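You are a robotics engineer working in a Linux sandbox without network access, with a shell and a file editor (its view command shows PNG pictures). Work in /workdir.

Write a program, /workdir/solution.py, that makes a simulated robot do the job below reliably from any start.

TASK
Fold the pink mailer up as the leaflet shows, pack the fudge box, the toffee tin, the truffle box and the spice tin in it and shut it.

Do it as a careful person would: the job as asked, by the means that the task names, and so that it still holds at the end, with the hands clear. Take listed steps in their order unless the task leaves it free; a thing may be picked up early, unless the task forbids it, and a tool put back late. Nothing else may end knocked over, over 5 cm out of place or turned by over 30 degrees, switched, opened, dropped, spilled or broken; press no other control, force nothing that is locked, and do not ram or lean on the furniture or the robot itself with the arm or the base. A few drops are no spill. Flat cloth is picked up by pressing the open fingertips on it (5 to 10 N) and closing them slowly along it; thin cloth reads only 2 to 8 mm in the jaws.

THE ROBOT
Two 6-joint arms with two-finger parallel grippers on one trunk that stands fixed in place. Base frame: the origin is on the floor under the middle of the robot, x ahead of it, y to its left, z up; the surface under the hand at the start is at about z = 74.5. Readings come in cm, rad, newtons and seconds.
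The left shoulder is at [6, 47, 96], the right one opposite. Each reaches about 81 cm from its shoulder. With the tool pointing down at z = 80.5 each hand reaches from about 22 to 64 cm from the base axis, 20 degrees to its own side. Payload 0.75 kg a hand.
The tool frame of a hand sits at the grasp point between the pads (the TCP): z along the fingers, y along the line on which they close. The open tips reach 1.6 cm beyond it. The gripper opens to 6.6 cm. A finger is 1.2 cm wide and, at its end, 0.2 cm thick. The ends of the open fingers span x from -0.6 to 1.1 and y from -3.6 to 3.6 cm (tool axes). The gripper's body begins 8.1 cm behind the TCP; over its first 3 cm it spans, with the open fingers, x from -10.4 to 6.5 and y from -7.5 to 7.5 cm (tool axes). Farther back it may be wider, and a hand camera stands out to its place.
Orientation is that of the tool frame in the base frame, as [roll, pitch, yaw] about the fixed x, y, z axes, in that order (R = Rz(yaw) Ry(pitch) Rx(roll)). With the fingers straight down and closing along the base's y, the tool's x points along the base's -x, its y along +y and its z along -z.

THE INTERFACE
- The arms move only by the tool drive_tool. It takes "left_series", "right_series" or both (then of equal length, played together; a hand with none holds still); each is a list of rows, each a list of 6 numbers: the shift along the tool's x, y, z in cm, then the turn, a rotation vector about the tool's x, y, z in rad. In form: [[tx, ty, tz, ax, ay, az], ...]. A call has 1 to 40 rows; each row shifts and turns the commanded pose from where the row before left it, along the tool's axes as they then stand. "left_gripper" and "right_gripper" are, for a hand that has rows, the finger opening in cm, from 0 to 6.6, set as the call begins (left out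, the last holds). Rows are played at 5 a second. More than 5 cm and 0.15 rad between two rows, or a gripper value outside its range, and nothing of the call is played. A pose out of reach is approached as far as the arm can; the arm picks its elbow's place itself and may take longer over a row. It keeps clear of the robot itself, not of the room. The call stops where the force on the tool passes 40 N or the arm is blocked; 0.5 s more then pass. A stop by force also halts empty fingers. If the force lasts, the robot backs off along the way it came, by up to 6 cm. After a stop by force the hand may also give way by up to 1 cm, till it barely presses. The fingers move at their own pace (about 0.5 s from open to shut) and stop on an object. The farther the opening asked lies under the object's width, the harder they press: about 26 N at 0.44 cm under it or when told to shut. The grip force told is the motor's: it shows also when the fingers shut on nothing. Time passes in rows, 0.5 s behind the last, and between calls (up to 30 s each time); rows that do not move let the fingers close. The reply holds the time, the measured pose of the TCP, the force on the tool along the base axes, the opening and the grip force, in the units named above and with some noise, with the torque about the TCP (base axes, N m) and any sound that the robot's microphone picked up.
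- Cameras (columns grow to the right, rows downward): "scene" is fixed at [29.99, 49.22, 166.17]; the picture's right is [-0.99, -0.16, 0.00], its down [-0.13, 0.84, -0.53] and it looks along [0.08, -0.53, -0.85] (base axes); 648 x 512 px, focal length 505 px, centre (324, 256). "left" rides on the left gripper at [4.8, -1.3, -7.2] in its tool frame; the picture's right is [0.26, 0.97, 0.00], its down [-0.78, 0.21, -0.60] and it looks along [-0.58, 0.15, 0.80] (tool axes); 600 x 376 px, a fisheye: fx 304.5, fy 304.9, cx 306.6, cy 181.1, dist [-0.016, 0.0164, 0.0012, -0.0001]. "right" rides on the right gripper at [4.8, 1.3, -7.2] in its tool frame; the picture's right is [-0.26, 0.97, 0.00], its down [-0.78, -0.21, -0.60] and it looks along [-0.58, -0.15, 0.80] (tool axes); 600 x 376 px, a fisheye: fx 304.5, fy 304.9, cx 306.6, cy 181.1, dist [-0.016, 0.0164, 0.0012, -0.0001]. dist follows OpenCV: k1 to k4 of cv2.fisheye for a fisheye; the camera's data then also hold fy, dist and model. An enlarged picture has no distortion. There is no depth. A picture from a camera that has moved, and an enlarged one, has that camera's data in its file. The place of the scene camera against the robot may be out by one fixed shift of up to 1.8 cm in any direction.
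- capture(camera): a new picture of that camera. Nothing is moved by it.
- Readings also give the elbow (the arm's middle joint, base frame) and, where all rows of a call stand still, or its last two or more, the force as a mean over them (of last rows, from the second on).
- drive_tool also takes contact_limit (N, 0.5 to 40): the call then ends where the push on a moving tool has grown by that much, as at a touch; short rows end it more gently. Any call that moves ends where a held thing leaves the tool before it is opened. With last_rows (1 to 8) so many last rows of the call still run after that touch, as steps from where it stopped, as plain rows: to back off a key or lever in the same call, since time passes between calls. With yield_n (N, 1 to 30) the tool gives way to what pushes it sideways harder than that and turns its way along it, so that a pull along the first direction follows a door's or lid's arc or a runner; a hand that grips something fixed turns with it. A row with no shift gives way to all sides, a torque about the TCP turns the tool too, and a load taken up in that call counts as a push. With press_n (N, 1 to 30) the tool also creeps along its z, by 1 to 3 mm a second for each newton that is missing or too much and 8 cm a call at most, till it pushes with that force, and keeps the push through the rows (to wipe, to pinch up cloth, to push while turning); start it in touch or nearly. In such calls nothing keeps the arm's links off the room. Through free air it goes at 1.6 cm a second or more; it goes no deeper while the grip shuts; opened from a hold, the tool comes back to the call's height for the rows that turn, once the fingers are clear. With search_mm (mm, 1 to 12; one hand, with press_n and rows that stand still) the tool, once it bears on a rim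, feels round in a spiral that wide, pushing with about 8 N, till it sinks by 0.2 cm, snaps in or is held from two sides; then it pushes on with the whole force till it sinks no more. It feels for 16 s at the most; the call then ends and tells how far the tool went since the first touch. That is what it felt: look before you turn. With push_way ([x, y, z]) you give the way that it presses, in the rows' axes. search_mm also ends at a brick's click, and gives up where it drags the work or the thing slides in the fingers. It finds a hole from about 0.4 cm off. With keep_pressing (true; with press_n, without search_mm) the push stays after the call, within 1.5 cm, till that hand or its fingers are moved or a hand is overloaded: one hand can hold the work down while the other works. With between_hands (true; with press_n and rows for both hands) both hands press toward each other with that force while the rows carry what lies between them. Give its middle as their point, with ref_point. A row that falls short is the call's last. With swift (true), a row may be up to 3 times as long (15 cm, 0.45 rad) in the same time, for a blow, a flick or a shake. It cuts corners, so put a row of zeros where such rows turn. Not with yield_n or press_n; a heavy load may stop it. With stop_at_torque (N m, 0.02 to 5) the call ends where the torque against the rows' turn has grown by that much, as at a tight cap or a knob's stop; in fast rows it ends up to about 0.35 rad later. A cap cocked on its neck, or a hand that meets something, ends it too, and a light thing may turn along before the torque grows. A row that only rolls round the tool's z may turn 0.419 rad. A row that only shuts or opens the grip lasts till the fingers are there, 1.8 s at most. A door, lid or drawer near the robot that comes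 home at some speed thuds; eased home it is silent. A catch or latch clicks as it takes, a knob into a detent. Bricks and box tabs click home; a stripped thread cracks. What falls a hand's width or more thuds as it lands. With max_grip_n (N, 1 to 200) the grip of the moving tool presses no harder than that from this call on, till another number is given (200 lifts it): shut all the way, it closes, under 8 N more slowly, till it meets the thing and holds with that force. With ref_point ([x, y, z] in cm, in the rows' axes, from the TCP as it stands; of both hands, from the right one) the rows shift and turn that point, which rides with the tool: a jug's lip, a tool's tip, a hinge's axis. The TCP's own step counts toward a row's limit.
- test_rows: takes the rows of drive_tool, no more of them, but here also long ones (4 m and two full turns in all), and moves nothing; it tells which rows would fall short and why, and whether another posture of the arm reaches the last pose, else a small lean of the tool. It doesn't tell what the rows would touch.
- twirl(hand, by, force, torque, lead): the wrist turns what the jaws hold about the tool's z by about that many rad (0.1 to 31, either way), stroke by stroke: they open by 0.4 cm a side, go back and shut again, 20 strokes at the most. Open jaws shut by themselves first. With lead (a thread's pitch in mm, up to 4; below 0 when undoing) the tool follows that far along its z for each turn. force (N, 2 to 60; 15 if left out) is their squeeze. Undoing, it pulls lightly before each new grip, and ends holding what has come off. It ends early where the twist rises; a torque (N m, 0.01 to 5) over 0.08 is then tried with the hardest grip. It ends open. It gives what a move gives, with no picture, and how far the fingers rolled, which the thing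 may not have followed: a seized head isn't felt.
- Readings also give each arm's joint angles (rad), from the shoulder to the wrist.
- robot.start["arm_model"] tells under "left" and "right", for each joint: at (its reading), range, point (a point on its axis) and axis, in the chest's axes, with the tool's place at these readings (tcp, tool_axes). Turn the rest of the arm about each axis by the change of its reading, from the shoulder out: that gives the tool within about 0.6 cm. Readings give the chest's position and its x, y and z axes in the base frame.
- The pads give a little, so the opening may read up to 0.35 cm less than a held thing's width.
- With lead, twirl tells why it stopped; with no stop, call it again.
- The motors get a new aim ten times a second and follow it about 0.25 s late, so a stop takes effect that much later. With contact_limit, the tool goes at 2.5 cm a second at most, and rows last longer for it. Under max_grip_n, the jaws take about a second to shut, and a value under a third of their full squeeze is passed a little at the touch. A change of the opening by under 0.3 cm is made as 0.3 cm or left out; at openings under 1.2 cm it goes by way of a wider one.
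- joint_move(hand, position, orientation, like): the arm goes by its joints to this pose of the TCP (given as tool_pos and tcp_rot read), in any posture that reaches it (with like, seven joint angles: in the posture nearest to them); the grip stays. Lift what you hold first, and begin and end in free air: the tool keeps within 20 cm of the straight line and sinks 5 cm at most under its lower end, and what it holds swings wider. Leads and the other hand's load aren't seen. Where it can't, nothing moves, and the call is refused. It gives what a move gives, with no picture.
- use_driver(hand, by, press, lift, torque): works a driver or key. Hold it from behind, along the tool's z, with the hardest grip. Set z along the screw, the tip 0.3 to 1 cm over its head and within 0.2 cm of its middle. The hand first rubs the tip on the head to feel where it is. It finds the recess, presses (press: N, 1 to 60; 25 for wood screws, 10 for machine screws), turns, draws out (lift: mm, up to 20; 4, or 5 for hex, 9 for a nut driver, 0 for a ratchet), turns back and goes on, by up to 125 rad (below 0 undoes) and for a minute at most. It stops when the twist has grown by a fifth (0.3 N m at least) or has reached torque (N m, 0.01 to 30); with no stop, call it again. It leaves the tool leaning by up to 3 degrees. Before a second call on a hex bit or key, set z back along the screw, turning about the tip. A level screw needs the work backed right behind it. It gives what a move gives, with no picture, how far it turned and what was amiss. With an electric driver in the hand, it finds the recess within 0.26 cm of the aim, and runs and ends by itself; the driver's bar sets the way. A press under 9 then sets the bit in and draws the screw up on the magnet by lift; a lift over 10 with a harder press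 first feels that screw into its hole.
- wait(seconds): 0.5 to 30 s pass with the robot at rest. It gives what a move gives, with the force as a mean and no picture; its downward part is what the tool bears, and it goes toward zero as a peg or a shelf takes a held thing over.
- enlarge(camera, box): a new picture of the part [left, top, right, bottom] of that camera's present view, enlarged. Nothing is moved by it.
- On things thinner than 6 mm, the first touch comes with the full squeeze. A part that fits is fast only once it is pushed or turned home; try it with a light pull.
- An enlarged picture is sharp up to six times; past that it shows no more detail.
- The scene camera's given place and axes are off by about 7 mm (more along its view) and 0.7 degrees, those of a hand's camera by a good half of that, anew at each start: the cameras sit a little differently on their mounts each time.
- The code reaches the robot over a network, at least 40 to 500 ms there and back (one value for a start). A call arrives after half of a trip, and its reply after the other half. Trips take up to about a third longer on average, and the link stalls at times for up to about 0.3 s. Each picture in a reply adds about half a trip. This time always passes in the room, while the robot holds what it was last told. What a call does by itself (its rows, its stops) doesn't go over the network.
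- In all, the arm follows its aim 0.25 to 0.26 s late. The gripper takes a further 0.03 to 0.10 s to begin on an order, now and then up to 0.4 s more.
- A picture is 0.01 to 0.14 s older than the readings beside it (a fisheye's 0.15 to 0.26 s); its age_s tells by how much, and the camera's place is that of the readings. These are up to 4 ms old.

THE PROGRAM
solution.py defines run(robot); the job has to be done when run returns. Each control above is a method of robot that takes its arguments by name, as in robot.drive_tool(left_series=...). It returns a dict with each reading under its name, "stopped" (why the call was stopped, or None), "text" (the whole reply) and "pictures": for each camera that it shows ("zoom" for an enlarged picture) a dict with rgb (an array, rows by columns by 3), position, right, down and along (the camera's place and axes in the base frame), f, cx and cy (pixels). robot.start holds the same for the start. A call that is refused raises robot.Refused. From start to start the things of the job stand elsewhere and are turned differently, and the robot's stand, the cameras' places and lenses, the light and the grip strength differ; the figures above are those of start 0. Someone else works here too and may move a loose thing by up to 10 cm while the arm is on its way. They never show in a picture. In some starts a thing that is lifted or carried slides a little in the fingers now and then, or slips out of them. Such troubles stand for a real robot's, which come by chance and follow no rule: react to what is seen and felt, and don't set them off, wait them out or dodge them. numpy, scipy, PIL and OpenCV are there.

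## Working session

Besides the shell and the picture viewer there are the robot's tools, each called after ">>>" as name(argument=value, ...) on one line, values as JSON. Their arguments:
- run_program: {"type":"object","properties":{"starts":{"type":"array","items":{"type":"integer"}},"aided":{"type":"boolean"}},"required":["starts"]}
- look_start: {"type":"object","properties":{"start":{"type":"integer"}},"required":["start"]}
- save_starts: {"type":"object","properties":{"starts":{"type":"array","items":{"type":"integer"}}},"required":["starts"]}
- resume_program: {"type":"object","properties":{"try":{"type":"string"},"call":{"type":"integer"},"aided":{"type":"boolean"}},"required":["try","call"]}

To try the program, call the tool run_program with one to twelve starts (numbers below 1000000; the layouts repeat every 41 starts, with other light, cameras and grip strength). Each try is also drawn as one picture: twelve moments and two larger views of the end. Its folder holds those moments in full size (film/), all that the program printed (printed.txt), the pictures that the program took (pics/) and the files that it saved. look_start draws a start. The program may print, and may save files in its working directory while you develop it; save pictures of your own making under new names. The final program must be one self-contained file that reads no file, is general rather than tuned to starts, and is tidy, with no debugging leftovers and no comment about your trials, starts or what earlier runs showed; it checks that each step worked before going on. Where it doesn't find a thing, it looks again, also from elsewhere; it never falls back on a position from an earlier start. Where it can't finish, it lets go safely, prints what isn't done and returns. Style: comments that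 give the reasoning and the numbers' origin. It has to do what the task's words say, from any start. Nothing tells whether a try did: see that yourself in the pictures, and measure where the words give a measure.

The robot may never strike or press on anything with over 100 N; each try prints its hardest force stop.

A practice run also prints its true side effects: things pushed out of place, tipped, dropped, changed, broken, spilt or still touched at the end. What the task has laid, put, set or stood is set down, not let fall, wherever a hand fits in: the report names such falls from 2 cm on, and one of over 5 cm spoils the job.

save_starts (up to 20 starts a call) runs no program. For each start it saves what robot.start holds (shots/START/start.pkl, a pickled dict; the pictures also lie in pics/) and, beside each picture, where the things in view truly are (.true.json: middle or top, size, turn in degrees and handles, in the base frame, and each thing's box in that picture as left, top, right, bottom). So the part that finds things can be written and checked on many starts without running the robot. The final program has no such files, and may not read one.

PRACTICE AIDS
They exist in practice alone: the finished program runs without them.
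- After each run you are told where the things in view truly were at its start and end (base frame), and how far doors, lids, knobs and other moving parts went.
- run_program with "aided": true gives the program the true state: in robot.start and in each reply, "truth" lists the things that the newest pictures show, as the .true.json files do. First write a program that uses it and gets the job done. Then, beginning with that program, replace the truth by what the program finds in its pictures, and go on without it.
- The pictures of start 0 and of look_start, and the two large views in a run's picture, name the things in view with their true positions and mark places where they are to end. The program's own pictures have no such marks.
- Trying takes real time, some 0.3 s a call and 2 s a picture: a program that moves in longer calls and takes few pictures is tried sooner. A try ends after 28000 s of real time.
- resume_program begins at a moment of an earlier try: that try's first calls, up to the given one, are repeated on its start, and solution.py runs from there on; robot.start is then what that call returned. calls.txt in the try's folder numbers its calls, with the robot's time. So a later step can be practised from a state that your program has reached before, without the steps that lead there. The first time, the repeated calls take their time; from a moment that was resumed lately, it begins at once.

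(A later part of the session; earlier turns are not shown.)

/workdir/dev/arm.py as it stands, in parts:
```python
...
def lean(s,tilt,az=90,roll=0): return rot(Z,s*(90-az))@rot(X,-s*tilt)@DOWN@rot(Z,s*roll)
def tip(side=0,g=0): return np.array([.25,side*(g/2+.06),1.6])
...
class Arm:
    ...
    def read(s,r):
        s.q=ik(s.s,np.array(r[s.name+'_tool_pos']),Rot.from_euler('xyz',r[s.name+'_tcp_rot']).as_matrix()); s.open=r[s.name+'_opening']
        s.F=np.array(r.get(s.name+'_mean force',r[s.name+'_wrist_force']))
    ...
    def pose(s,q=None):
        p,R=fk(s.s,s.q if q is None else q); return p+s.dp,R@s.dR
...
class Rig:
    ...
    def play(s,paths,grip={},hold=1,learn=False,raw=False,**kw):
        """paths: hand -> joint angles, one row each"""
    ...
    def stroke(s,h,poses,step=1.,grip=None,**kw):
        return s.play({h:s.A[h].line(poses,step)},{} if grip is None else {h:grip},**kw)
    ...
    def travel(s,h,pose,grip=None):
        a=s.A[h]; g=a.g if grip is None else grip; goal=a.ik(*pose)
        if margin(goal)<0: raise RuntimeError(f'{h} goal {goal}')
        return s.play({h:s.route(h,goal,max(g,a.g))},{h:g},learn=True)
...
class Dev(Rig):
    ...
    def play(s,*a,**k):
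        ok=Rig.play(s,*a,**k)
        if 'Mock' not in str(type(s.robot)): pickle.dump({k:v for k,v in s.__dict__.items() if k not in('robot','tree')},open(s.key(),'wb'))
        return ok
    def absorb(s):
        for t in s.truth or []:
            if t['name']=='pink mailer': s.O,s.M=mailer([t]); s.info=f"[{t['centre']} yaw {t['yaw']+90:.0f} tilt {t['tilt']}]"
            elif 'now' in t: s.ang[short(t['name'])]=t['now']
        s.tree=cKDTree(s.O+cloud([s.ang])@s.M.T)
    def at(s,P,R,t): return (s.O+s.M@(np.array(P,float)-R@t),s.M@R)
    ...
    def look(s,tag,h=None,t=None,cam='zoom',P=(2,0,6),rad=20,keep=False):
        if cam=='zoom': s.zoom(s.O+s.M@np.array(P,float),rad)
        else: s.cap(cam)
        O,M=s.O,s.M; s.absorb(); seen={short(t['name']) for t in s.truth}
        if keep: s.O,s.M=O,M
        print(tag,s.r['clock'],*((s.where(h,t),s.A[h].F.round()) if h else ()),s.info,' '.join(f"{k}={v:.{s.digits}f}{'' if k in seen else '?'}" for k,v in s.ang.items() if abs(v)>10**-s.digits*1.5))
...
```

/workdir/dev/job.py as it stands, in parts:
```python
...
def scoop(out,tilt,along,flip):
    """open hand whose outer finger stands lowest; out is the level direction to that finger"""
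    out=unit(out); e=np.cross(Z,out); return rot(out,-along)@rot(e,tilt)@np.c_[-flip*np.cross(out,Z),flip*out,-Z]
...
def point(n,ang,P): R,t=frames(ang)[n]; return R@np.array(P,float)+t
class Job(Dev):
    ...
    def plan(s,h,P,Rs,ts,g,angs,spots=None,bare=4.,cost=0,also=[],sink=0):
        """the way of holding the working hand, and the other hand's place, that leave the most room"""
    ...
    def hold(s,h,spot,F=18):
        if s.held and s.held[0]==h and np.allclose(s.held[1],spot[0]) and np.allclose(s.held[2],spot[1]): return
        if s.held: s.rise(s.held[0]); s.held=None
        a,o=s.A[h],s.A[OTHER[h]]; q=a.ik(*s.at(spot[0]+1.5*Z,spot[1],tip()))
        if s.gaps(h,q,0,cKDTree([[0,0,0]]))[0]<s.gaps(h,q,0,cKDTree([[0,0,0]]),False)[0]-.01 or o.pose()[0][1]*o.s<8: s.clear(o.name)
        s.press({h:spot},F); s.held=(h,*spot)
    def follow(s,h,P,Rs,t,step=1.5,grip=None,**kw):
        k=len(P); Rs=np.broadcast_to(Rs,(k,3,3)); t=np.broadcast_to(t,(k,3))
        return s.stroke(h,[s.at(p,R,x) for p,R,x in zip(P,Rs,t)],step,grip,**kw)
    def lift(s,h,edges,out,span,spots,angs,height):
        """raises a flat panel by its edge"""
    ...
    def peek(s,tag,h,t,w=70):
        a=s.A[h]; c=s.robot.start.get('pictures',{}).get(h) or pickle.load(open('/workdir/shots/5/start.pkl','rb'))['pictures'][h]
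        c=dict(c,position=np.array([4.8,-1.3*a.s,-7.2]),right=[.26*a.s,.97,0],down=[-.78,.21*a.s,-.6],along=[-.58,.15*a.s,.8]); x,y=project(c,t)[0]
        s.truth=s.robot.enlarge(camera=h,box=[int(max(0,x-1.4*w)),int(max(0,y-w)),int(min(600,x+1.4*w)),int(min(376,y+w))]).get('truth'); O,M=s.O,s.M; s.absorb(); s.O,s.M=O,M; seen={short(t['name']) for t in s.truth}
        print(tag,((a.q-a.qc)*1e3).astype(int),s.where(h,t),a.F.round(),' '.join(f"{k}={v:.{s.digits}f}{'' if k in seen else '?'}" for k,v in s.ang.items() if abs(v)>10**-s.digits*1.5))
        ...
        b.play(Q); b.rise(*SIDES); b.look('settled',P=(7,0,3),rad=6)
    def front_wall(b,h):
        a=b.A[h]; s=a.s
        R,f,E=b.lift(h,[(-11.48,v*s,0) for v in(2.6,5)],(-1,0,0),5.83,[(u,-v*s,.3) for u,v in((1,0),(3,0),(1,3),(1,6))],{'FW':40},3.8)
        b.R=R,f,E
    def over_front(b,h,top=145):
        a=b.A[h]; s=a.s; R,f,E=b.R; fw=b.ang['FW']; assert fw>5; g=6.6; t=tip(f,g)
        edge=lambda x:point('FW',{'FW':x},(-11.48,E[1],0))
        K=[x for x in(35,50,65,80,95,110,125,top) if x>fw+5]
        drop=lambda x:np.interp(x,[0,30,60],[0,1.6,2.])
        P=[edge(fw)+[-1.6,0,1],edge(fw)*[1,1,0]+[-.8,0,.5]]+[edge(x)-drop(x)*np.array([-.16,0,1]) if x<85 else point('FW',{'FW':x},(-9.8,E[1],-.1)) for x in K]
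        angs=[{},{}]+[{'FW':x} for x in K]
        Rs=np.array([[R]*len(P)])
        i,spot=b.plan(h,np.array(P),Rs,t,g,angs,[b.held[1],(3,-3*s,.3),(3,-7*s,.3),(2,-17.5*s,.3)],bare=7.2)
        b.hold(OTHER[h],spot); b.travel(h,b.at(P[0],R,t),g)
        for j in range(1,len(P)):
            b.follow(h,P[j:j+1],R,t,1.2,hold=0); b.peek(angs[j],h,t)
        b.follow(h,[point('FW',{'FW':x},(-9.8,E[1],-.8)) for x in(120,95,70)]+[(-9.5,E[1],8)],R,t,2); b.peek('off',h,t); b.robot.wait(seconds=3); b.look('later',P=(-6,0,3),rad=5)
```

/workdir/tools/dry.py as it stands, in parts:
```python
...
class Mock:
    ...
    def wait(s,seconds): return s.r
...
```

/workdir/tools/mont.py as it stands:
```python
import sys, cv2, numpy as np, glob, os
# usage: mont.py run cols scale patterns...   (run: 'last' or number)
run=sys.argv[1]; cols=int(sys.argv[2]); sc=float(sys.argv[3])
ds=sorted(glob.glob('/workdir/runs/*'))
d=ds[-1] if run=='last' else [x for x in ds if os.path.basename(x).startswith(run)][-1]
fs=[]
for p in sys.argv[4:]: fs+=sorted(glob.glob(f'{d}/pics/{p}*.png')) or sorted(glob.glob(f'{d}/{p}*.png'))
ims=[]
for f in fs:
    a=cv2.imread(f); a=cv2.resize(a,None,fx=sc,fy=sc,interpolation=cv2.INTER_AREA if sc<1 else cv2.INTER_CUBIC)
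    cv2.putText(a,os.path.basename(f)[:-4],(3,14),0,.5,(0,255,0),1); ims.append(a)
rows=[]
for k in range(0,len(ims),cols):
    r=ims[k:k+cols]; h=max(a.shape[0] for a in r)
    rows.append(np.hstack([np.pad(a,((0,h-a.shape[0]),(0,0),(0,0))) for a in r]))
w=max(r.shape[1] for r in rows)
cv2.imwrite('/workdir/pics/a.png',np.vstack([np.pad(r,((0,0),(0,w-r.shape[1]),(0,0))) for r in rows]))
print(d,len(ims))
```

```bash
cd /workdir; cat dev/arm.py; cat dev/model.py | head -70
```

```text
from model import *
import re
from scipy.spatial import cKDTree
SIDES={'left':1,'right':-1}; OTHER={'left':'right','right':'left'}
def turn_vec(R): return Rot.from_matrix(R).as_rotvec()
def lean(s,tilt,az=90,roll=0): return rot(Z,s*(90-az))@rot(X,-s*tilt)@DOWN@rot(Z,s*roll)
def tip(side=0,g=0): return np.array([.25,side*(g/2+.06),1.6])
UPPER,BEND,FORE,HAND=30.585,.196,30.,19.98
LOW=np.array([-3.05,-1.82,.03,-3.05,.12,-3.05]); HIGH=np.array([3.05,1.22,3.11,3.05,2.2,3.05])
def spin(k,a):
    R=np.zeros(np.shape(a)+(3,3)); i,j=(k+1)%3,(k+2)%3
    R[...,k,k]=1; R[...,i,i]=R[...,j,j]=np.cos(a); R[...,j,i]=np.sin(a); R[...,i,j]=-np.sin(a); return R
def shoulder(s): return np.array([6.,47*s,96.])
def fk(s,q,joints=False):
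    q=np.asarray(q); A=spin(2,q[...,0]); F=A@spin(1,q[...,1]+q[...,2])
    e=shoulder(s)+UPPER*(A@spin(1,q[...,1]+BEND))[...,2]; w=e+FORE*F[...,2]
    R=F@spin(2,q[...,3])@spin(1,q[...,4])@spin(2,q[...,5]); p=w+HAND*R[...,2]
    return (p,R,e,w) if joints else (p,R)
def ik(s,p,R):
    d=p-HAND*R[...,2]-shoulder(s); r=np.hypot(d[...,0],d[...,1]); a=np.arctan2(d[...,1],d[...,0])
    c=(r**2+d[...,2]**2-UPPER**2-FORE**2)/(2*UPPER*FORE); e=np.arccos(np.clip(c,-1,1))
    b=np.arctan2(r,d[...,2])-np.arctan2(FORE*np.sin(e),UPPER+FORE*np.cos(e))
    W=np.swapaxes(spin(2,a)@spin(1,b+e),-1,-2)@R
    return np.stack([a,b-BEND,e+BEND,np.arctan2(W[...,1,2],W[...,0,2]),np.arccos(np.clip(W[...,2,2],-1,1)),np.arctan2(W[...,2,1],-W[...,2,0])],-1)
def margin(q):
    """least distance (rad) of a joint path to a limit, the straight wrist or the stretched elbow"""
    q=np.atleast_2d(q); m=min((q-LOW).min(),(HIGH-q).min(),q[:,2].min()-BEND-.15)
    return m if len(q)<2 or np.abs(np.diff(q,axis=0)).max()<2 else -1
def hand_balls(s,g):
    B=[]
    for sg in(1,-1):
        for d,xs,y,r in((1.2,(.2,),.35,.45),(2.4,(-.45,.6),.7,.55),(3.6,(-.9,.8),1.0,.7),(5,(-1.4,1.0),1.35,.9),(6.8,(-2,0,1.6),1.7,1.05),(8.3,(-1,1),1.7,1.1)):
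            B+=[(x,sg*(g/2+y),1.6-d,r) for x in xs]
    B+=[(x,y,-8.7,1.6) for x in(-.8,.8) for y in np.linspace(-6.4,6.4,7)]
    B+=[(-9.3,y,-11.3,2.3) for y in(-.8,.8)]+[(-7.6,0,-12.7,2.5),(-4.5,0,-12.2,1.6),(5.3,-1.3*s,-8,1.5),(3.3,-s,-9,1.2),(0,0,-12,3.3),(0,0,-16,3.3),(0,0,-20,3.6)]
    return np.array(B)
def arm_balls(s,q,g):
    p,R,e,w=fk(s,np.atleast_2d(q),True); B=hand_balls(s,g); f=np.linspace(.15,1,6)[:,None]
    return np.concatenate([p[:,None]+B[:,:3]@np.swapaxes(R,1,2),w[:,None]+f*(e-w)[:,None]],1),np.r_[B[:,3],np.full(6,4.)]
def panel_grid(step=.7):
    G={}
    for n in NAMES:
        poly=np.array(PANELS[n][3]); lo,hi=poly.min(0),poly.max(0)
        g=np.stack(np.meshgrid(*[np.linspace(a+.02,b-.02,int((b-a)/step)+2) for a,b in zip(lo,hi)]),-1).reshape(-1,2); g=np.r_[g[inside(poly,g)],poly]
        G[n]=np.c_[g,np.full(len(g),T/2)]
    return G
GRID=panel_grid()
def cloud(angs,skip=()):
    return np.vstack([GRID[n]@R.T+t for a in angs for n,(R,t) in frames(a).items() if n not in skip])
def between(a,b,step,turn):
    (p0,R0),(p,R)=a,b; w=turn_vec(R0.T@R); k=int(max(np.linalg.norm(p-p0)/step,np.linalg.norm(w)/turn)+1-1e-6) or 1
    return [(p0+(p-p0)*j/k,R0@Rot.from_rotvec(w*j/k).as_matrix()) for j in range(1,k+1)]
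class Arm:
    def __init__(s,name,r):
        s.name=name; s.s=SIDES[name]
        s.lo=np.array([-3.5,-8,-13,-4.5,-2,-4])*1e-3; s.hi=np.array([3.5,30,4,4.5,8,4])*1e-3
        s.read(r); s.sync(); s.dp=np.zeros(3); s.dR=np.eye(3); s.g=s.open
    def read(s,r):
        s.q=ik(s.s,np.array(r[s.name+'_tool_pos']),Rot.from_euler('xyz',r[s.name+'_tcp_rot']).as_matrix()); s.open=r[s.name+'_opening']
        s.F=np.array(r.get(s.name+'_mean force',r[s.name+'_wrist_force']))
    def sync(s): s.qc=s.q.copy(); s.qd=s.q.copy()
    def pose(s,q=None):
        p,R=fk(s.s,s.q if q is None else q); return p+s.dp,R@s.dR
    def ik(s,p,R): return ik(s.s,p-s.dp,R@s.dR.T)
    def line(s,poses,step=3.,start=None):
        last=s.pose(s.qd) if start is None else start; L=[]
        for pose,st in zip(poses,np.broadcast_to(step,len(poses))): L+=between(last,pose,st,.11); last=pose
        return s.ik(np.array([x[0] for x in L]),np.array([x[1] for x in L]))
STIFF=np.array([160,200,200,50,150,8.])
def loaded(s,Q,F,t):
    """aims at which the tool point t, held at the postures Q, pushes with the forces F"""
    at=lambda q:(lambda p,R:p+R@t)(*fk(s,q))
    J=(at(Q[:,None]+1e-5*np.eye(6))-at(Q)[:,None])*1e3
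    return Q+(J*np.broadcast_to(F,(len(Q),3))[:,None]).sum(2)/STIFF
class Rig:
    def __init__(s,robot):
        s.robot=robot; s.r=robot.start; s.A={h:Arm(h,s.r) for h in SIDES}
        s.scene=robot.start['pictures'].get('scene') or s.cap('scene'); s.truth=robot.start.get("truth"); s.ang={n:0 for n in NAMES[1:]}; s.rng=np.random.default_rng(0)
        s.tree=None
    cap=Bot.cap; zoom=Bot.zoom
    def play(s,paths,grip={},hold=1,learn=False,raw=False,**kw):
        """paths: hand -> joint angles, one row each"""
        n=max(len(q) for q in paths.values())+hold; plan={}; runs={}
        for h,Q in paths.items():
            a=s.A[h]
            if margin(np.r_[[a.qd],Q])<-.07 or (Q[:,2]<BEND+.01).any(): raise RuntimeError(f'{h} cannot reach {Q.min(0)} {Q.max(0)}')
            q=a.qd; o=a.qc-q; L=[]; run=np.zeros(6)
            for q2 in list(Q)+[Q[-1]]*(n-len(Q)):
                d=q2-q; o=np.clip(o+12*d,-a.hi,-a.lo); run=np.where(run*d>=0,run+d,d); q=q2; L.append((q,q if raw else q+o))
            plan[h]=L; runs[h]=run
        seq={h:[] for h in paths}; prev={h:fk(s.A[h].s,s.A[h].qc) for h in paths}
        for i in range(n):
            tgt={h:fk(s.A[h].s,plan[h][i][1]) for h in paths}
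            k=max(len(between(prev[h],tgt[h],4.9,.148)) for h in paths)
            for h in paths:
                (p0,R0),(p,R)=prev[h],tgt[h]; w=turn_vec(R0.T@R)
                for j in range(1,k+1):
                    pj,Rj=p0+(p-p0)*j/k,R0@Rot.from_rotvec(w*j/k).as_matrix(); pp,Rp=prev[h]
                    seq[h].append(([float(x) for x in np.r_[Rp.T@(pj-pp),turn_vec(Rp.T@Rj)]],plan[h][i])); prev[h]=(pj,Rj)
        N=len(seq[h])
        for a0 in range(0,N,40):
            args=dict(kw)
            for h in paths:
                args[h+'_series']=[x[0] for x in seq[h][a0:a0+40]]
                if h in grip: args[h+'_gripper']=s.A[h].g=grip[h]
            s.r=s.robot.drive_tool(**args)
            for a in s.A.values(): a.read(s.r)
            extra=[l for l in s.r['text'].split('\n') if not re.match(r'(stops so far|clock|left_|right_|chest|left joints|right joints)',l)]
            if extra: print('   NOTE',s.r['clock'],extra)
            for h in paths: a=s.A[h]; a.qd,a.qc=seq[h][min(N,a0+40)-1][1]
            if s.r['stopped']:
                for a in s.A.values(): a.sync()
                return False
        if raw:
            for h in paths: s.A[h].qd=s.A[h].q.copy()
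        if learn:
            for h in paths:
                a=s.A[h]; e=a.q-a.qc; run=runs[h]
                a.lo=np.where(run>.02,a.lo+.5*np.clip(e-a.lo,-.01,.01),a.lo); a.hi=np.where(run<-.02,a.hi+.5*np.clip(e-a.hi,-.01,.01),a.hi); a.hi=np.maximum(a.hi,a.lo); a.qd=a.q.copy()
        return True
    def stroke(s,h,poses,step=1.,grip=None,**kw):
        return s.play({h:s.A[h].line(poses,step)},{} if grip is None else {h:grip},**kw)
    def gaps(s,h,Q,g,tree,other=True):
        """clearance (cm) at each posture: of the card, the furniture and the other arm"""
        a=s.A[h]; P,r=arm_balls(a.s,Q,g); P=P+a.dp
        d=np.minimum(tree.query(P,distance_upper_bound=12)[0],P[...,2]-74.5)
        d=np.minimum(d,np.hypot(np.maximum(P[...,0]-18.3,0),np.maximum(P[...,2]-81.4,0)))
        if other:
            o=s.A[OTHER[h]]; Po,ro=arm_balls(o.s,o.q,o.g)
            d=np.minimum(d,(np.linalg.norm(P[:,:,None]-Po[0]-o.dp,axis=3)-ro).min(2)-1)
        return (d-r).min(1)
    def joint_line(s,h,qs):
        Q=[]
        for q0,q1 in zip(qs,qs[1:]):
            f=np.linspace(0,1,41)[:,None]; L=q0+f*(q1-q0); p,R=fk(s.A[h].s,L)
            c=np.max([np.linalg.norm(np.diff(p,axis=0),axis=1)/4.2,np.linalg.norm(turn_vec(np.swapaxes(R[:-1],1,2)@R[1:]),axis=1)/.135,np.full(40,np.abs(q1-q0).max()/40/.2)],0)
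            c=np.r_[0,np.cumsum(c)]; Q+=list(q0+np.interp(np.linspace(0,c[-1],int(c[-1])+2)[1:],c,f[:,0])[:,None]*(q1-q0))
        return np.array(Q)
    def route(s,h,goal,g,room=2.5):
        a=s.A[h]; ends=np.array([a.q,goal]); e=s.gaps(h,ends,g,s.tree)-.3; pe,Re=fk(a.s,ends)
        def ok(Q):
            Q=np.r_[(Q+np.r_[[a.q],Q[:-1]])/2,Q]; p=fk(a.s,Q)[0]
            need=np.minimum(room,(e+.15*np.linalg.norm(p[:,None]-pe,axis=2)).min(1)); return (s.gaps(h,Q,g,s.tree)>=need).all()
        C=[s.joint_line(h,ends)]
        if ok(C[0]): return C[0]
        for i in range(300):
            out=[a.ik(p+a.dp-R[:,2]*s.rng.uniform(0,8)+Z*s.rng.uniform(0,8+i/15)+s.rng.normal(size=3)*i/60*[1,1,0],R@a.dR) for p,R in zip(pe,Re)]
            if min(margin(q) for q in out)>0: C.append(s.joint_line(h,[a.q]+[out[:1],out[1:],out][i%3]+[goal]))
        for Q in sorted(C[1:],key=len):
            if ok(Q): return Q
        raise RuntimeError(f'no way for {h}; ends {e}')
    def travel(s,h,pose,grip=None):
        a=s.A[h]; g=a.g if grip is None else grip; goal=a.ik(*pose)
        if margin(goal)<0: raise RuntimeError(f'{h} goal {goal}')
        return s.play({h:s.route(h,goal,max(g,a.g))},{h:g},learn=True)
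SHORT={'left':'L','right':'R','outer wall':'OW','wall top':'WT','inner wall':'IW','front ear':'FE','back ear':'BE','lid wing':'WG','front wall':'FW','back wall':'BW','lid':'LID','tuck flap':'TF'}
def short(n):
    n=n[12:]
    if n in SHORT: return SHORT[n]
    s,_,r=n.partition(' '); return SHORT.get(s,s)+SHORT.get(r,r)
class Dev(Rig):
    digits=0
    """development only: state from the truth"""
    def key(s): return f"/workdir/dev/states/{s.r['clock']}_{s.r['left_tool_pos'][0]}_{s.r['right_tool_pos'][1]}.pkl"
    def __init__(s,robot):
        s.robot=robot; s.r=robot.start
        if s.r['clock']>0:
            val=lambda f:np.array(os.path.basename(f)[:-4].split('_'),float); f=min(os.listdir('/workdir/dev/states'),key=lambda f:np.abs((val(f)-val(s.key()))*[.3,1,1]).sum())
            s.__dict__.update(pickle.load(open('/workdir/dev/states/'+f,'rb'))); s.robot=robot; s.zoom(s.O+2*Z,20); s.absorb()
        else: Rig.__init__(s,robot); s.absorb()
    def play(s,*a,**k):
        ok=Rig.play(s,*a,**k)
        if 'Mock' not in str(type(s.robot)): pickle.dump({k:v for k,v in s.__dict__.items() if k not in('robot','tree')},open(s.key(),'wb'))
        return ok
    def absorb(s):
        for t in s.truth or []:
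            if t['name']=='pink mailer': s.O,s.M=mailer([t]); s.info=f"[{t['centre']} yaw {t['yaw']+90:.0f} tilt {t['tilt']}]"
            elif 'now' in t: s.ang[short(t['name'])]=t['now']
        s.tree=cKDTree(s.O+cloud([s.ang])@s.M.T)
    def at(s,P,R,t): return (s.O+s.M@(np.array(P,float)-R@t),s.M@R)
    def where(s,h,t): p,R=s.A[h].pose(); return s.M.T@(p+R@t-s.O)
    def on(s,n,ang,P): R,t=frames(ang)[n]; return R@np.array(P,float)+t
    def look(s,tag,h=None,t=None,cam='zoom',P=(2,0,6),rad=20,keep=False):
        if cam=='zoom': s.zoom(s.O+s.M@np.array(P,float),rad)
        else: s.cap(cam)
        O,M=s.O,s.M; s.absorb(); seen={short(t['name']) for t in s.truth}
        if keep: s.O,s.M=O,M
        print(tag,s.r['clock'],*((s.where(h,t),s.A[h].F.round()) if h else ()),s.info,' '.join(f"{k}={v:.{s.digits}f}{'' if k in seen else '?'}" for k,v in s.ang.items() if abs(v)>10**-s.digits*1.5))
    def press(s,spots,F=16):
        """spots: hand -> (point on the card in the mailer's frame, tool axes)"""
        t=tip()
        for h,(P,R) in spots.items(): s.travel(h,s.at(np.array(P)+2.5*Z,R,t),grip=0)
        Q={h:s.A[h].line([s.at(P,R,t)],.8) for h,(P,R) in spots.items()}
        s.play({h:np.r_[q,loaded(s.A[h].s,q[-1:],-F*Z*.5,t),loaded(s.A[h].s,q[-1:],-F*Z,t)] for h,q in Q.items()})
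        s.play({h:loaded(s.A[h].s,s.A[h].q[None],-F*Z,t) for h in Q},hold=0)
    def rise(s,*hands,by=3):
        s.play({h:s.A[h].ik(s.A[h].pose()[0]+np.outer([0,by/2,by],Z),s.A[h].pose()[1]) for h in hands},hold=0)
from lib import *
from scipy.ndimage import map_coordinates
T=0.3
def mirror(poly): return [(u,-v) for u,v in poly[::-1]]
def both(half): return half+mirror(half)
EAR=[(6.0,9.0),(11.27,9.0),(11.09,11.77),(9.69,14.23),(6.4,14.23),(6.0,13.83)]
LEFT={ # name: parent, hinge point (u,v), outward direction (u,v), outline, hinge edges omitted by rule
 'OW':('base',(0,9.3),(0,1),[(-5.65,9.3),(5.65,9.3),(5.82,9.9),(5.82,15.1),(-5.82,15.1),(-5.82,9.9)]),
 'WT':('OW',(0,15.1),(0,1),[(-5.4,15.1),(5.4,15.1),(5.37,15.8),(-5.37,15.8)]),
 'IW':('WT',(0,15.8),(0,1),[(-5.37,15.8),(5.37,15.8),(5.08,21.35),(4.0,21.35),(2.0,21.35),(-2.0,21.35),(-4.0,21.35),(-5.08,21.35)]),
 'BE':('BW',(0,9.0),(0,1),EAR),
 'FE':('FW',(0,9.0),(0,1),[(-u,v) for u,v in EAR[::-1]]),
 'WG':('LID',(0,8.15),(0,1),[(11.75,8.15),(21.75,8.15),(20.08,13.05),(16.4,13.05),(15.0,12.25),(13.8,11.4),(12.9,10.57),(12.25,9.75),(11.85,8.93)]),
}
PANELS={'base':(None,None,None,both([(5.65,9.3),(-5.65,9.3)])),
 'FW':('base',(-5.65,0),(-1,0),both([(-5.65,9.0),(-11.48,9.0),(-11.48,1.05),(-10.74,.74),(-10.43,.01)])),
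 'BW':('base',(5.65,0),(1,0),both([(11.5,9.0),(5.65,9.0)])),
 'LID':('BW',(11.5,0),(1,0),both([(22.42,8.15),(11.5,8.15)])),
 'TF':('LID',(22.42,0),(1,0),both([(27.65,5.6),(27.48,6.4),(27.0,7.1),(26.3,7.57),(25.5,7.73),(22.42,7.73)]))}
for side,sg in(('L',1),('R',-1)):
    for n,(par,hp,d,poly) in LEFT.items():
        PANELS[side+n]=(side+par if par in LEFT else par,(hp[0],sg*hp[1]),(d[0],sg*d[1]),poly if sg>0 else mirror(poly))
SLOTS=[[(a*1.8,b*8.42),(a*4.16,b*8.42),(a*4.16,b*8.89),(a*1.8,b*8.89)] for a in(1,-1) for b in(1,-1)]
NAMES=list(PANELS)
def inside(poly,pts):
    poly=np.asarray(poly); a=poly[None]; b=np.roll(poly,-1,0)[None]; x=pts[:,:1]; y=pts[:,1:2]
    with np.errstate(divide='ignore',invalid='ignore'):
        hit=((a[...,1]>y)!=(b[...,1]>y))&(x<a[...,0]+(y-a[...,1])*(b[...,0]-a[...,0])/(b[...,1]-a[...,1]))
    return hit.sum(1)%2==1
def frames(ang):
    F={'base':(np.eye(3),np.zeros(3))}
    for n in NAMES[1:]:
        par,hp,d,_=PANELS[n]; Q=rot([d[1],-d[0],0],ang.get(n,0.)); h=np.array([hp[0],hp[1],T/2]); R,t=F[par]
        F[n]=(R@Q,t+R@(h-Q@h))
    return F
def edge_samples(step=.35):
    S=[]
    for k,n in enumerate(NAMES):
        polys=[(PANELS[n][3],1)]+([(s,-1) for s in SLOTS] if n=='base' else [])
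        for poly,sg in polys:
            p=np.array(poly,float); q=np.roll(p,-1,0); sg*=np.sign((p[:,0]*q[:,1]-p[:,1]*q[:,0]).sum())
            for a,b in zip(p,q):
                L=np.linalg.norm(b-a); t=(b-a)/L; o=sg*np.array([t[1],-t[0]])
                if L<.4: continue
                m=max(1,int(L/step))
                for s in (np.arange(m)+.5)/m:
                    x=a+(b-a)*s
                    if n[1:]=='IW' and abs(x[1])>21.3 and 1.9<abs(x[0])<4.1: continue
                    hinge=any(inside(PANELS[j][3],(x+.05*o)[None])[0] for j in NAMES if j!=n)
                    if not hinge: S.append([k,*x,*t,*o])
    return np.array(S)
EDGE=edge_samples()
def edges3d(ang,eye,F=None,sel=None):
    """outline of the face that each panel shows to the eye: points, tangents, outward directions"""
    F=F or frames(ang); E=EDGE if sel is None else EDGE[sel]; k=E[:,0].astype(int)
    R=np.array([F[n][0] for n in NAMES]); t=np.array([F[n][1] for n in NAMES])
    h=np.einsum('ki,ki->k',eye-t,R[:,:,2])
    loc=np.c_[E[:,1:3],np.where(h>T/2,T,0)[k]]
    P=np.einsum('nij,nj->ni',R[k],loc)+t[k]
    return P,np.einsum('nij,nj->ni',R[k][:,:,:2],E[:,3:5]),np.einsum('nij,nj->ni',R[k][:,:,:2],E[:,5:7])
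def hits(F,eye,P):
    """for each panel, the share of the way from the eye to each point at which the ray meets it (inf if not)"""
    out=np.full((len(NAMES),len(P)),np.inf)
    for k,n in enumerate(NAMES):
        R,t=F[n]; e=(eye-t)@R; q=(P-t)@R; w=T if e[2]>T/2 else 0
        with np.errstate(divide='ignore',invalid='ignore'): s=(w-e[2])/(q[:,2]-e[2])
        x=e[:2]+s[:,None]*(q[:,:2]-e[:2]); ok=(s>0)&inside(PANELS[n][3],np.nan_to_num(x))
        out[k,ok]=s[ok]
    return out
def moved(c,R,t):
```

```bash
cd /workdir; python3 - <<'E'
import re
s=open('dev/job.py').read()
i=s.index('    def front_wall(b,h):'); 
s=s[:i]+'''    def front_wall(b,h):
        a=b.A[h]; s=a.s; n='LR'[s<0]+'FE'; g=2.4; spots=[(1,-3*s,.3),(3,-3*s,.3),(3,-7*s,.3),(-3.5,-7*s,.3)]
        b.lift(h,[(-8.3,14.23*s,0)],(0,s,0),5.23,spots,{n:40},3.2)
        B=(14,28,42); W=lambda x:point(n,{'FW':x,n:47},(-8.6,11.5*s,.15))
        P=np.array([(-8.6,16.7*s,3),(-8.6,15.8*s,.4),(-8.6,12.8*s,.35),W(0)]+[W(x) for x in B]); t=np.array([tip(s,g)]*3+[tip()]*4)
        angs=[{},{},{n:20},{n:45}]+[{'FW':x,n:45} for x in B]
        ys=(0,-10,10,-20,20,-30,30); Rs=np.array([[rot(Y,x)@lean(s,43,90,0)@rot(Y,y)@rot(Z,f) for x in(0,0,0,0)+B] for f in(0,) for y in ys])
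        i,spot=b.plan(h,P,Rs,t,g,angs,[b.held[1]]+spots,bare=6,cost=np.abs(ys)*.01); R=Rs[i]
        b.hold(OTHER[h],spot); b.travel(h,b.at(P[0],R[0],t[0]),g)
        b.follow(h,P[1:4],R[1:4],t[1:4],.8); b.peek('under',h,tip())
        b.play({h:a.qd[None]},{h:0}); b.peek(f'pinch {a.open}',h,tip())
        b.follow(h,P[4:],R[4:],t[4:],1.); b.peek('up',h,tip())
        b.follow(h,P[[5]],R[[5]],t[4],1.5); b.play({h:a.qd[None]},{h:3}); p,Q=a.pose(); b.stroke(h,[(p-6*Q[:,2],Q)],2); b.look('off',P=(-8,8*s,2),rad=6)
    def over_front(b,h,top=145):
        a=b.A[h]; s=a.s; fw=b.ang['FW']; assert fw>10; g=6.6; v=3.2*s
        edge=lambda x:point('FW',{'FW':x},(-11.48,v,0))
        K=[x for x in(35,50,65,80,95,110,125,top) if x>fw+5]
        drop=lambda x:np.interp(x,[0,30,60],[0,1.8,2.])
        P=[edge(fw)+[-1.3,0,1.5],edge(fw)*[1,1,0]+[-1,0,.4]]+[edge(x)-drop(x)*np.array([-.16,0,1]) if x<85 else point('FW',{'FW':x},(-9.8,v,-.1)) for x in K]
        angs=[{},{}]+[{'FW':x} for x in K]
        ways=[(f,al,tl) for f in(1,-1) for al in(0,-10,10,-20,20,-30,30) for tl in(13,7)]
        Rs=np.array([[scoop(-X,tl,al,f)]*len(P) for f,al,tl in ways]); ts=np.array([[tip(f,g)]*len(P) for f,al,tl in ways])
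        i,spot=b.plan(h,np.array(P),Rs,ts,g,angs,[b.held[1],(3,-3*s,.3),(3,-7*s,.3),(2,-17.5*s,.3)],bare=7.2,cost=[.1*(w[2]<10) for w in ways]); R=Rs[i,0]; t=ts[i,0]; print(ways[i])
        b.hold(OTHER[h],spot); b.travel(h,b.at(P[0],R,t),g)
        for j in range(1,len(P)):
            b.follow(h,P[j:j+1],R,t,1.2,hold=0); b.peek(angs[j],h,t)
        b.follow(h,[point('FW',{'FW':x},(-9.8,v,-.8)) for x in(120,95,70)]+[(-9.5,v,8)],R,t,2); b.peek('off',h,t); b.robot.wait(seconds=3); b.look('later',P=(-6,0,3),rad=5)
'''
open('dev/job.py','w').write(s)
E
cat > solution.py <<'E'
import sys; sys.path.insert(0,'/workdir/dev')
from job import *
def run(robot):
    b=Job(robot); b.ang.update(BW=39,LID=11,LWG=18); b.truth=None; b.absorb()
    b.front_wall('left')
    if 'Mock' in str(type(robot)): b.ang.update(FW=21,LFE=24); b.truth=None; b.absorb()
    b.over_front('left')
E
cat tools/dry.py; tools/py tools/dry.py t94.5
```

```text
# kinematic dry run: dry.py START|state.pkl  (no physics; catches reach and coding errors)
import sys,pickle,json,runpy,glob,numpy as np
from scipy.spatial.transform import Rotation as Rot
class Mock:
    class Refused(Exception): pass
    def __init__(s,k):
        if k[0]=='t':  # tCLOCK: the newest saved state at that time
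            import os; d=pickle.load(open(max(glob.glob(f'/workdir/dev/states/{k[1:]}_*'),key=os.path.getmtime),'rb')); s.start={**d['r'],'truth':d['truth'],'pictures':{}}
        else:
            s.start=pickle.load(open(f'/workdir/shots/{k}/start.pkl','rb')); tr={}
            for f in glob.glob(f'/workdir/shots/{k}/pics/*.true.json'):
                d=json.load(open(f))
                for t in (d if isinstance(d,list) else d['things']): tr[t['name']]=t
            s.start['truth']=list(tr.values())
        s.r={**s.start,'text':'clock','stopped':None}; s.pics=pickle.load(open('/workdir/shots/5/start.pkl','rb'))['pictures']; s.pics.update(s.start['pictures'])
    def drive_tool(s,**k):
        s.r=dict(s.r)
        for h in('left','right'):
            if h+'_series' in k:
                p=np.array(s.r[h+'_tool_pos']); R=Rot.from_euler('xyz',s.r[h+'_tcp_rot']).as_matrix(); n=len(k[h+'_series'])
                for row in k[h+'_series']: p=p+R@row[:3]; R=R@Rot.from_rotvec(row[3:]).as_matrix()
                s.r[h+'_tool_pos']=list(p); s.r[h+'_tcp_rot']=list(Rot.from_matrix(R).as_euler('xyz'))
                if h+'_gripper' in k: s.r[h+'_opening']=k[h+'_gripper']
        s.r['clock']=round(s.r['clock']+n/5+.8,1); return s.r
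    def wait(s,seconds): return s.r
    def capture(s,camera): return {**s.r,'pictures':s.pics}
    def enlarge(s,camera,box): return {**s.r,'pictures':{'zoom':s.pics[camera]}}
import os; os.chdir('/tmp'); m=Mock(sys.argv[1]); runpy.run_path('/workdir/solution.py')['run'](m); print('dry ok',m.r['clock'])
  plan 6 [3.73 2.44 7.79] hold ((1, -3, 0.3), 0, 90, -90) [2.65 6.43 5.78] 4.6
  lift (array([-8.3 , 14.23,  0.  ]), -16, 1, 13, 12)
in [ -3  26   5 -13  -2   6] [-9.7  14.82 -2.37] [-1.  2. -8.] BW=40 LID=11? LWG=18
push [ 13  26   5 -13  -2   6] [-9.7  14.82 -2.37] [-1.  2. -8.] BW=40 LID=11? LWG=18
up [ 14  26   5 -12  -1   6] [-8.54 12.32  2.76] [-1.  2. -8.] BW=40 LID=11? LWG=18
off [ 14  26   6 -11  -2   5] [-8.06 15.6   2.73] [-1.  2. -8.] BW=40 LID=11? LWG=18
  plan 0 [2.04 1.02 4.28] hold (array([ 1. , -3. ,  0.3]), 0, 90, -90) [2.65 6.43 5.78] 7.3
under [ 11  28   4 -10   6   2] [-8.18 10.61  2.04] [-1.  2. -8.] BW=40 LID=11? LWG=18
pinch 0 [ 11  28   4 -10   6   2] [-8.18 10.61  2.04] [-1.  2. -8.] BW=40 LID=11? LWG=18
up [15 27  7 -5 -3  5] [-6.32 11.47  1.95] [-1.  2. -8.] BW=40 LID=11? LWG=18
off 127.7 [[31.2, -2.7, 74.7] yaw 1 tilt 0] BW=40 LID=11? LWG=18
  plan 16 [ 4.   -0.75  6.11] hold ((2, -17.5, 0.3), 0, 90, -90) [2.66 7.66 6.74] 8.0
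(-1, -10, 13)
{} [ 13  23   3 -24  -5  11] [-12.13   3.39  -0.79] [-1.  2. -8.] FW=21? BW=40 LID=11? LFE=24? LWG=18
{'FW': 35} [ 14  23   4 -21  -4   9] [-9.43  3.01  1.83] [-1.  2. -8.] FW=21? BW=40 LID=11? LFE=24? LWG=18
{'FW': 50} [ 15  24   4 -20  -4   8] [-8.38  3.05  2.87] [-1.  2. -8.] FW=21? BW=40 LID=11? LFE=24? LWG=18
{'FW': 65} [ 15  24   4 -18  -4   7] [-7.07  3.1   3.64] [-1.  2. -8.] FW=21? BW=40 LID=11? LFE=24? LWG=18
{'FW': 80} [ 15  24   5 -17  -4   6] [-5.83  3.68  2.55] [-1.  2. -8.] FW=21? BW=40 LID=11? LFE=24? LWG=18
{'FW': 95} [ 15  24   5 -16  -4   5] [-4.86  3.7   2.97] [-1.  2. -8.] FW=21? BW=40 LID=11? LFE=24? LWG=18
{'FW': 110} [ 15  24   5 -15  -4   5] [-3.79  3.73  2.78] [-1.  2. -8.] FW=21? BW=40 LID=11? LFE=24? LWG=18
{'FW': 125} [ 15  24   6 -14  -4   4] [-2.8   3.75  2.32] [-1.  2. -8.] FW=21? BW=40 LID=11? LFE=24? LWG=18
{'FW': 145} [ 14  24   6 -14  -4   4] [-1.74  3.8   1.33] [-1.  2. -8.] FW=21? BW=40 LID=11? LFE=24? LWG=18
off [ 16  23   4 -18  -4   7] [-9.2   2.9   8.33] [-1.  2. -8.] FW=21? BW=40 LID=11? LFE=24? LWG=18
later 150.9 [[31.2, -2.7, 74.7] yaw 1 tilt 0] FW=21? BW=40 LID=11? LFE=24? LWG=18
dry ok 150.9
```

>>> resume_program(try="041_start5", call=48, aided=true)

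```text
start 5: the program crashed; ended at 130 s after 27 calls; force stops 1, the hardest at 42 N; side effects: gift is still touched; picture: runs/047_start5/film.png
truly, at the start (base frame, cm): pink mailer middle [33.4, -2.4, 74.6], turned -93.0 degrees; fudge box middle [41.5, 40.4, 76.3], turned 143.0 degrees; pink mailer inside top [33.8, -2.4, 74.8], turned -93.0 degrees; toffee tin middle [35.6, 33.6, 76.3], turned 132.0 degrees; truffle box middle [34.4, -45.9, 76.3], turned 6.0 degrees; spice tin middle [34.0, -36.9, 76.3], turned -5.0 degrees; pink mailer left outer wall middle [34.2, 9.8, 74.6], turned to -0.0 degrees (shut 90.0, open 0.0); pink mailer left wall top middle [34.4, 13.1, 74.6], turned to 0.0 degrees (shut 90.0, open 0.0); pink mailer left inner wall middle [34.6, 16.2, 74.6], turned to 0.0 degrees (shut 90.0, open 0.0); pink mailer left front ear middle [25.7, 9.6, 74.6], turned to -0.0 degrees (shut 90.0, open 0.0); pink mailer left back ear middle [42.5, 8.6, 74.6], turned to 0.0 degrees (shut 90.0, open 0.0); pink mailer right inner wall middle [32.3, -21.0, 74.6], turned to 0.0 degrees (shut 90.0, open 0.0); pink mailer right wall top middle [32.5, -17.8, 74.6], turned to 0.0 degrees (shut 90.0, open 0.0); pink mailer front wall middle [24.9, -1.9, 74.6], turned to 0.0 degrees (shut 90.0, open 0.0); pink mailer back wall middle [42.0, -2.9, 74.6], turned to -0.0 degrees (shut 90.0, open 0.0); pink mailer right outer wall middle [32.7, -14.6, 74.6], turned to -0.0 degrees (shut 90.0, open 0.0)
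truly, at the end (base frame, cm): pink mailer middle [35.5, -1.5, 74.6], turned -89.0 degrees; fudge box middle [41.5, 40.4, 76.3], turned 143.0 degrees; pink mailer inside top [35.9, -1.5, 74.8], turned -89.0 degrees; toffee tin middle [35.6, 33.6, 76.3], turned 132.0 degrees; truffle box middle [34.4, -45.9, 76.3], turned 6.0 degrees; spice tin middle [34.0, -36.9, 76.3], turned -5.0 degrees; pink mailer back wall middle [43.5, -1.3, 76.5], turned to 39.0 degrees (shut 90.0, open 0.0); pink mailer left inner wall middle [35.2, 17.2, 74.7], turned to 0.2 degrees (shut 90.0, open 0.0); pink mailer left wall top middle [35.2, 14.0, 74.7], turned to -0.2 degrees (shut 90.0, open 0.0); pink mailer right outer wall middle [35.8, -13.7, 74.7], turned to 0.0 degrees (shut 90.0, open 0.0); pink mailer left front ear middle [26.9, 9.9, 74.7], turned to 1.1 degrees (shut 90.0, open 0.0); pink mailer left outer wall middle [35.3, 10.8, 74.7], turned to 0.0 degrees (shut 90.0, open 0.0); pink mailer front wall middle [27.0, -1.6, 74.7], turned to 0.0 degrees (shut 90.0, open 0.0); pink mailer right back ear middle [43.5, -12.8, 76.4], turned to 0.6 degrees (shut 90.0, open 0.0); pink mailer right wall top middle [35.8, -16.9, 74.7], turned to -0.2 degrees (shut 90.0, open 0.0); pink mailer right front ear middle [27.4, -13.1, 74.7], turned to 1.2 degrees (shut 90.0, open 0.0)
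truly, parts that move: pink mailer left outer wall turns from 90 (shut) to 0 (open) degrees: -0 at the start, -0 to -0 on the way, 0 at the end; pink mailer left wall top turns from 90 (shut) to 0 (open) degrees: 0 at the start, -0.2 to 0 on the way, -0.2 at the end; pink mailer left inner wall turns from 90 (shut) to 0 (open) degrees: 0 at the start, 0 to 0.2 on the way, 0.2 at the end; pink mailer left front ear turns from 90 (shut) to 0 (open) degrees: -0 at the start, -0 to 1.1 on the way, 1.1 at the end; pink mailer left back ear turns from 90 (shut) to 0 (open) degrees: 0 at the start, 0 to 0 on the way, 0 at the end; pink mailer right inner wall turns from 90 (shut) to 0 (open) degrees: 0 at the start, 0 to 0.2 on the way, 0.2 at the end; pink mailer right wall top turns from 90 (shut) to 0 (open) degrees: 0 at the start, -0.2 to 0 on the way, -0.2 at the end; pink mailer front wall turns from 90 (shut) to 0 (open) degrees: 0 at the start, 0 to 0 on the way, 0 at the end
  plan 0 [3.85 4.66 7.69] hold ((1, -3, 0.3), 0, 90, -90) [2.65 7.8  4.45] 5.3
  lift (array([-8.3 , 14.23,  0.  ]), -10, 1, 13, 12)
in [  6 -13   0   9  10  -6] [-8.62 14.28  0.25] [-1.  6.  5.] BW=39 LID=11? LWG=18?
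push [ 13 -12   0   9   9  -6] [-8.63 14.27  0.23] [0. 5. 5.] BW=39 LID=11? LWG=18?
up [10 17  2  0  3  1] [-8.3  12.17  4.15] [ 5. -5. -6.] BW=39 LID=11? LWG=18?
off [ 2 20 -3  1 -2  0] [-8.07 15.13  4.27] [  9. -10.  -6.] BW=39 LID=11? LWG=18?
  plan 0 [2.05 1.7  4.77] hold (array([ 1. , -3. ,  0.3]), 0, 90, -90) [2.65 7.8  4.45] 7.3
   NOTE 119.7 ['stopped in row 8 (left hand): the force on the tool passed its limit at 42 N (the readings are from after the stop); the commanded pose is now the measured one']
under [0 0 0 0 0 0] [-8.03 13.82  1.49] [ 4. -5. -1.] BW=39 LID=11? LWG=18?
pinch 0.0 [ 1  1  0 -1  1  0] [-8.05 13.87  1.45] [ 3. -4. -3.] BW=39 LID=11? LWG=18?
up [  0 -13  19  -2  -6   7] [-6.89 11.04  3.18] [-10.   5.   5.] BW=39 LID=11? LWG=18?
off 129.1 [[35.5, -1.5, 74.6] yaw 1 tilt 0] BW=39 LID=11? LWG=18?
Traceback (most recent call last):
  File "solution.py", line 7, in run
    b.over_front('left')
    ~~~~~~~~~~~~^^^^^^^^
  File "/workdir/dev/job.py", line 138, in over_front
    a=b.A[h]; s=a.s; fw=b.ang['FW']; assert fw>10; g=6.6; v=3.2*s
                                            ^^^^^
AssertionError
```

```bash
cd /workdir; ls runs/047_start5/pics | head -40; ls runs/040_start5/pics | head -30; python3 tools/mont.py last 2 0.8 '00[1-4]_zoom'
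```

```text
066_zoom.json
066_zoom.png
077_zoom.json
077_zoom.png
079_zoom.json
079_zoom.png
082_zoom.json
082_zoom.png
084_zoom.json
084_zoom.png
088_zoom.json
088_zoom.png
090_zoom.json
090_zoom.png
092_zoom.json
092_zoom.png
097_zoom.json
097_zoom.png
000_left.json
000_left.png
000_right.json
000_right.png
000_scene.json
000_scene.png
012_zoom.json
012_zoom.png
014_zoom.json
014_zoom.png
016_zoom.json
016_zoom.png
026_zoom.json
026_zoom.png
028_zoom.json
028_zoom.png
031_zoom.json
031_zoom.png
036_zoom.json
036_zoom.png
045_zoom.json
045_zoom.png
048_zoom.json
048_zoom.png
050_zoom.json
050_zoom.pngTraceback (most recent call last):
  File "/workdir/tools/mont.py", line 16, in <module>
    w=max(r.shape[1] for r in rows)
ValueError: max() iterable argument is empty
```

View /workdir/pics/a.png

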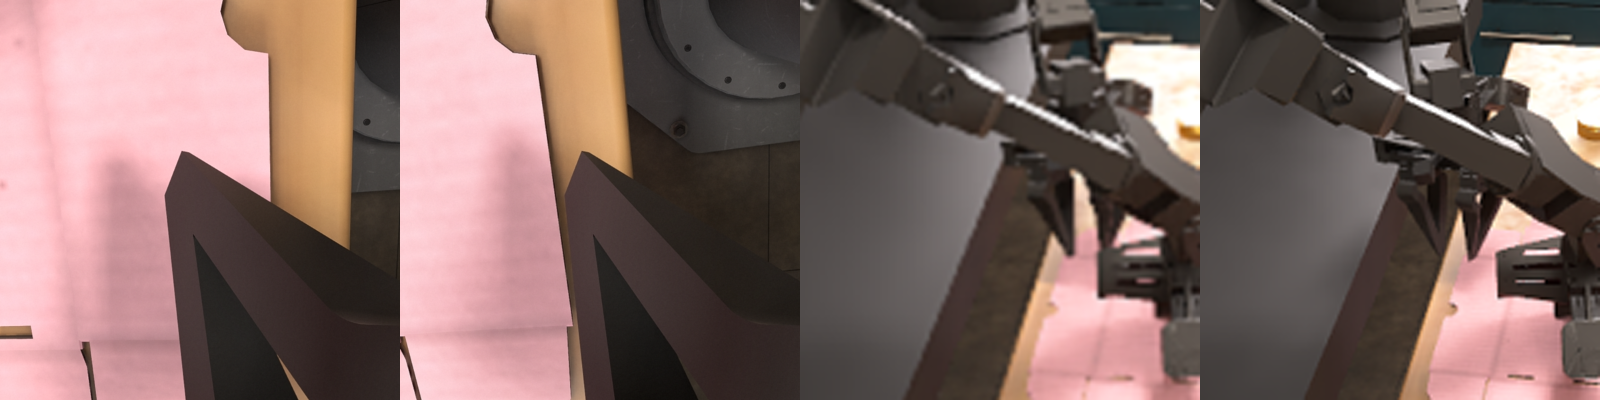

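```bash
cd /workdir; python3 tools/mont.py last 4 0.6 '07[79]_zoom' '08[248]_zoom' '09[027]_zoom'; cat runs/047_start5/calls.txt | sed -n '49,70p' | cut -c1-150
```

```text
/workdir/runs/047_start5 8
49 94.8 s enlarge
50 98.5 s drive_tool
51 100.3 s drive_tool
52 101.2 s drive_tool
53 102.8 s drive_tool
54 104.4 s drive_tool
55 106.1 s drive_tool
56 107.0 s drive_tool
57 108.3 s drive_tool
58 108.5 s enlarge
59 109.6 s drive_tool
60 109.8 s enlarge
61 112.1 s drive_tool
62 112.3 s enlarge
63 114.2 s drive_tool
64 114.4 s enlarge
65 117.5 s drive_tool
66 119.7 s drive_tool
67 119.9 s enlarge
68 121.1 s drive_tool
69 121.3 s enlarge
70 124.3 s drive_tool
```

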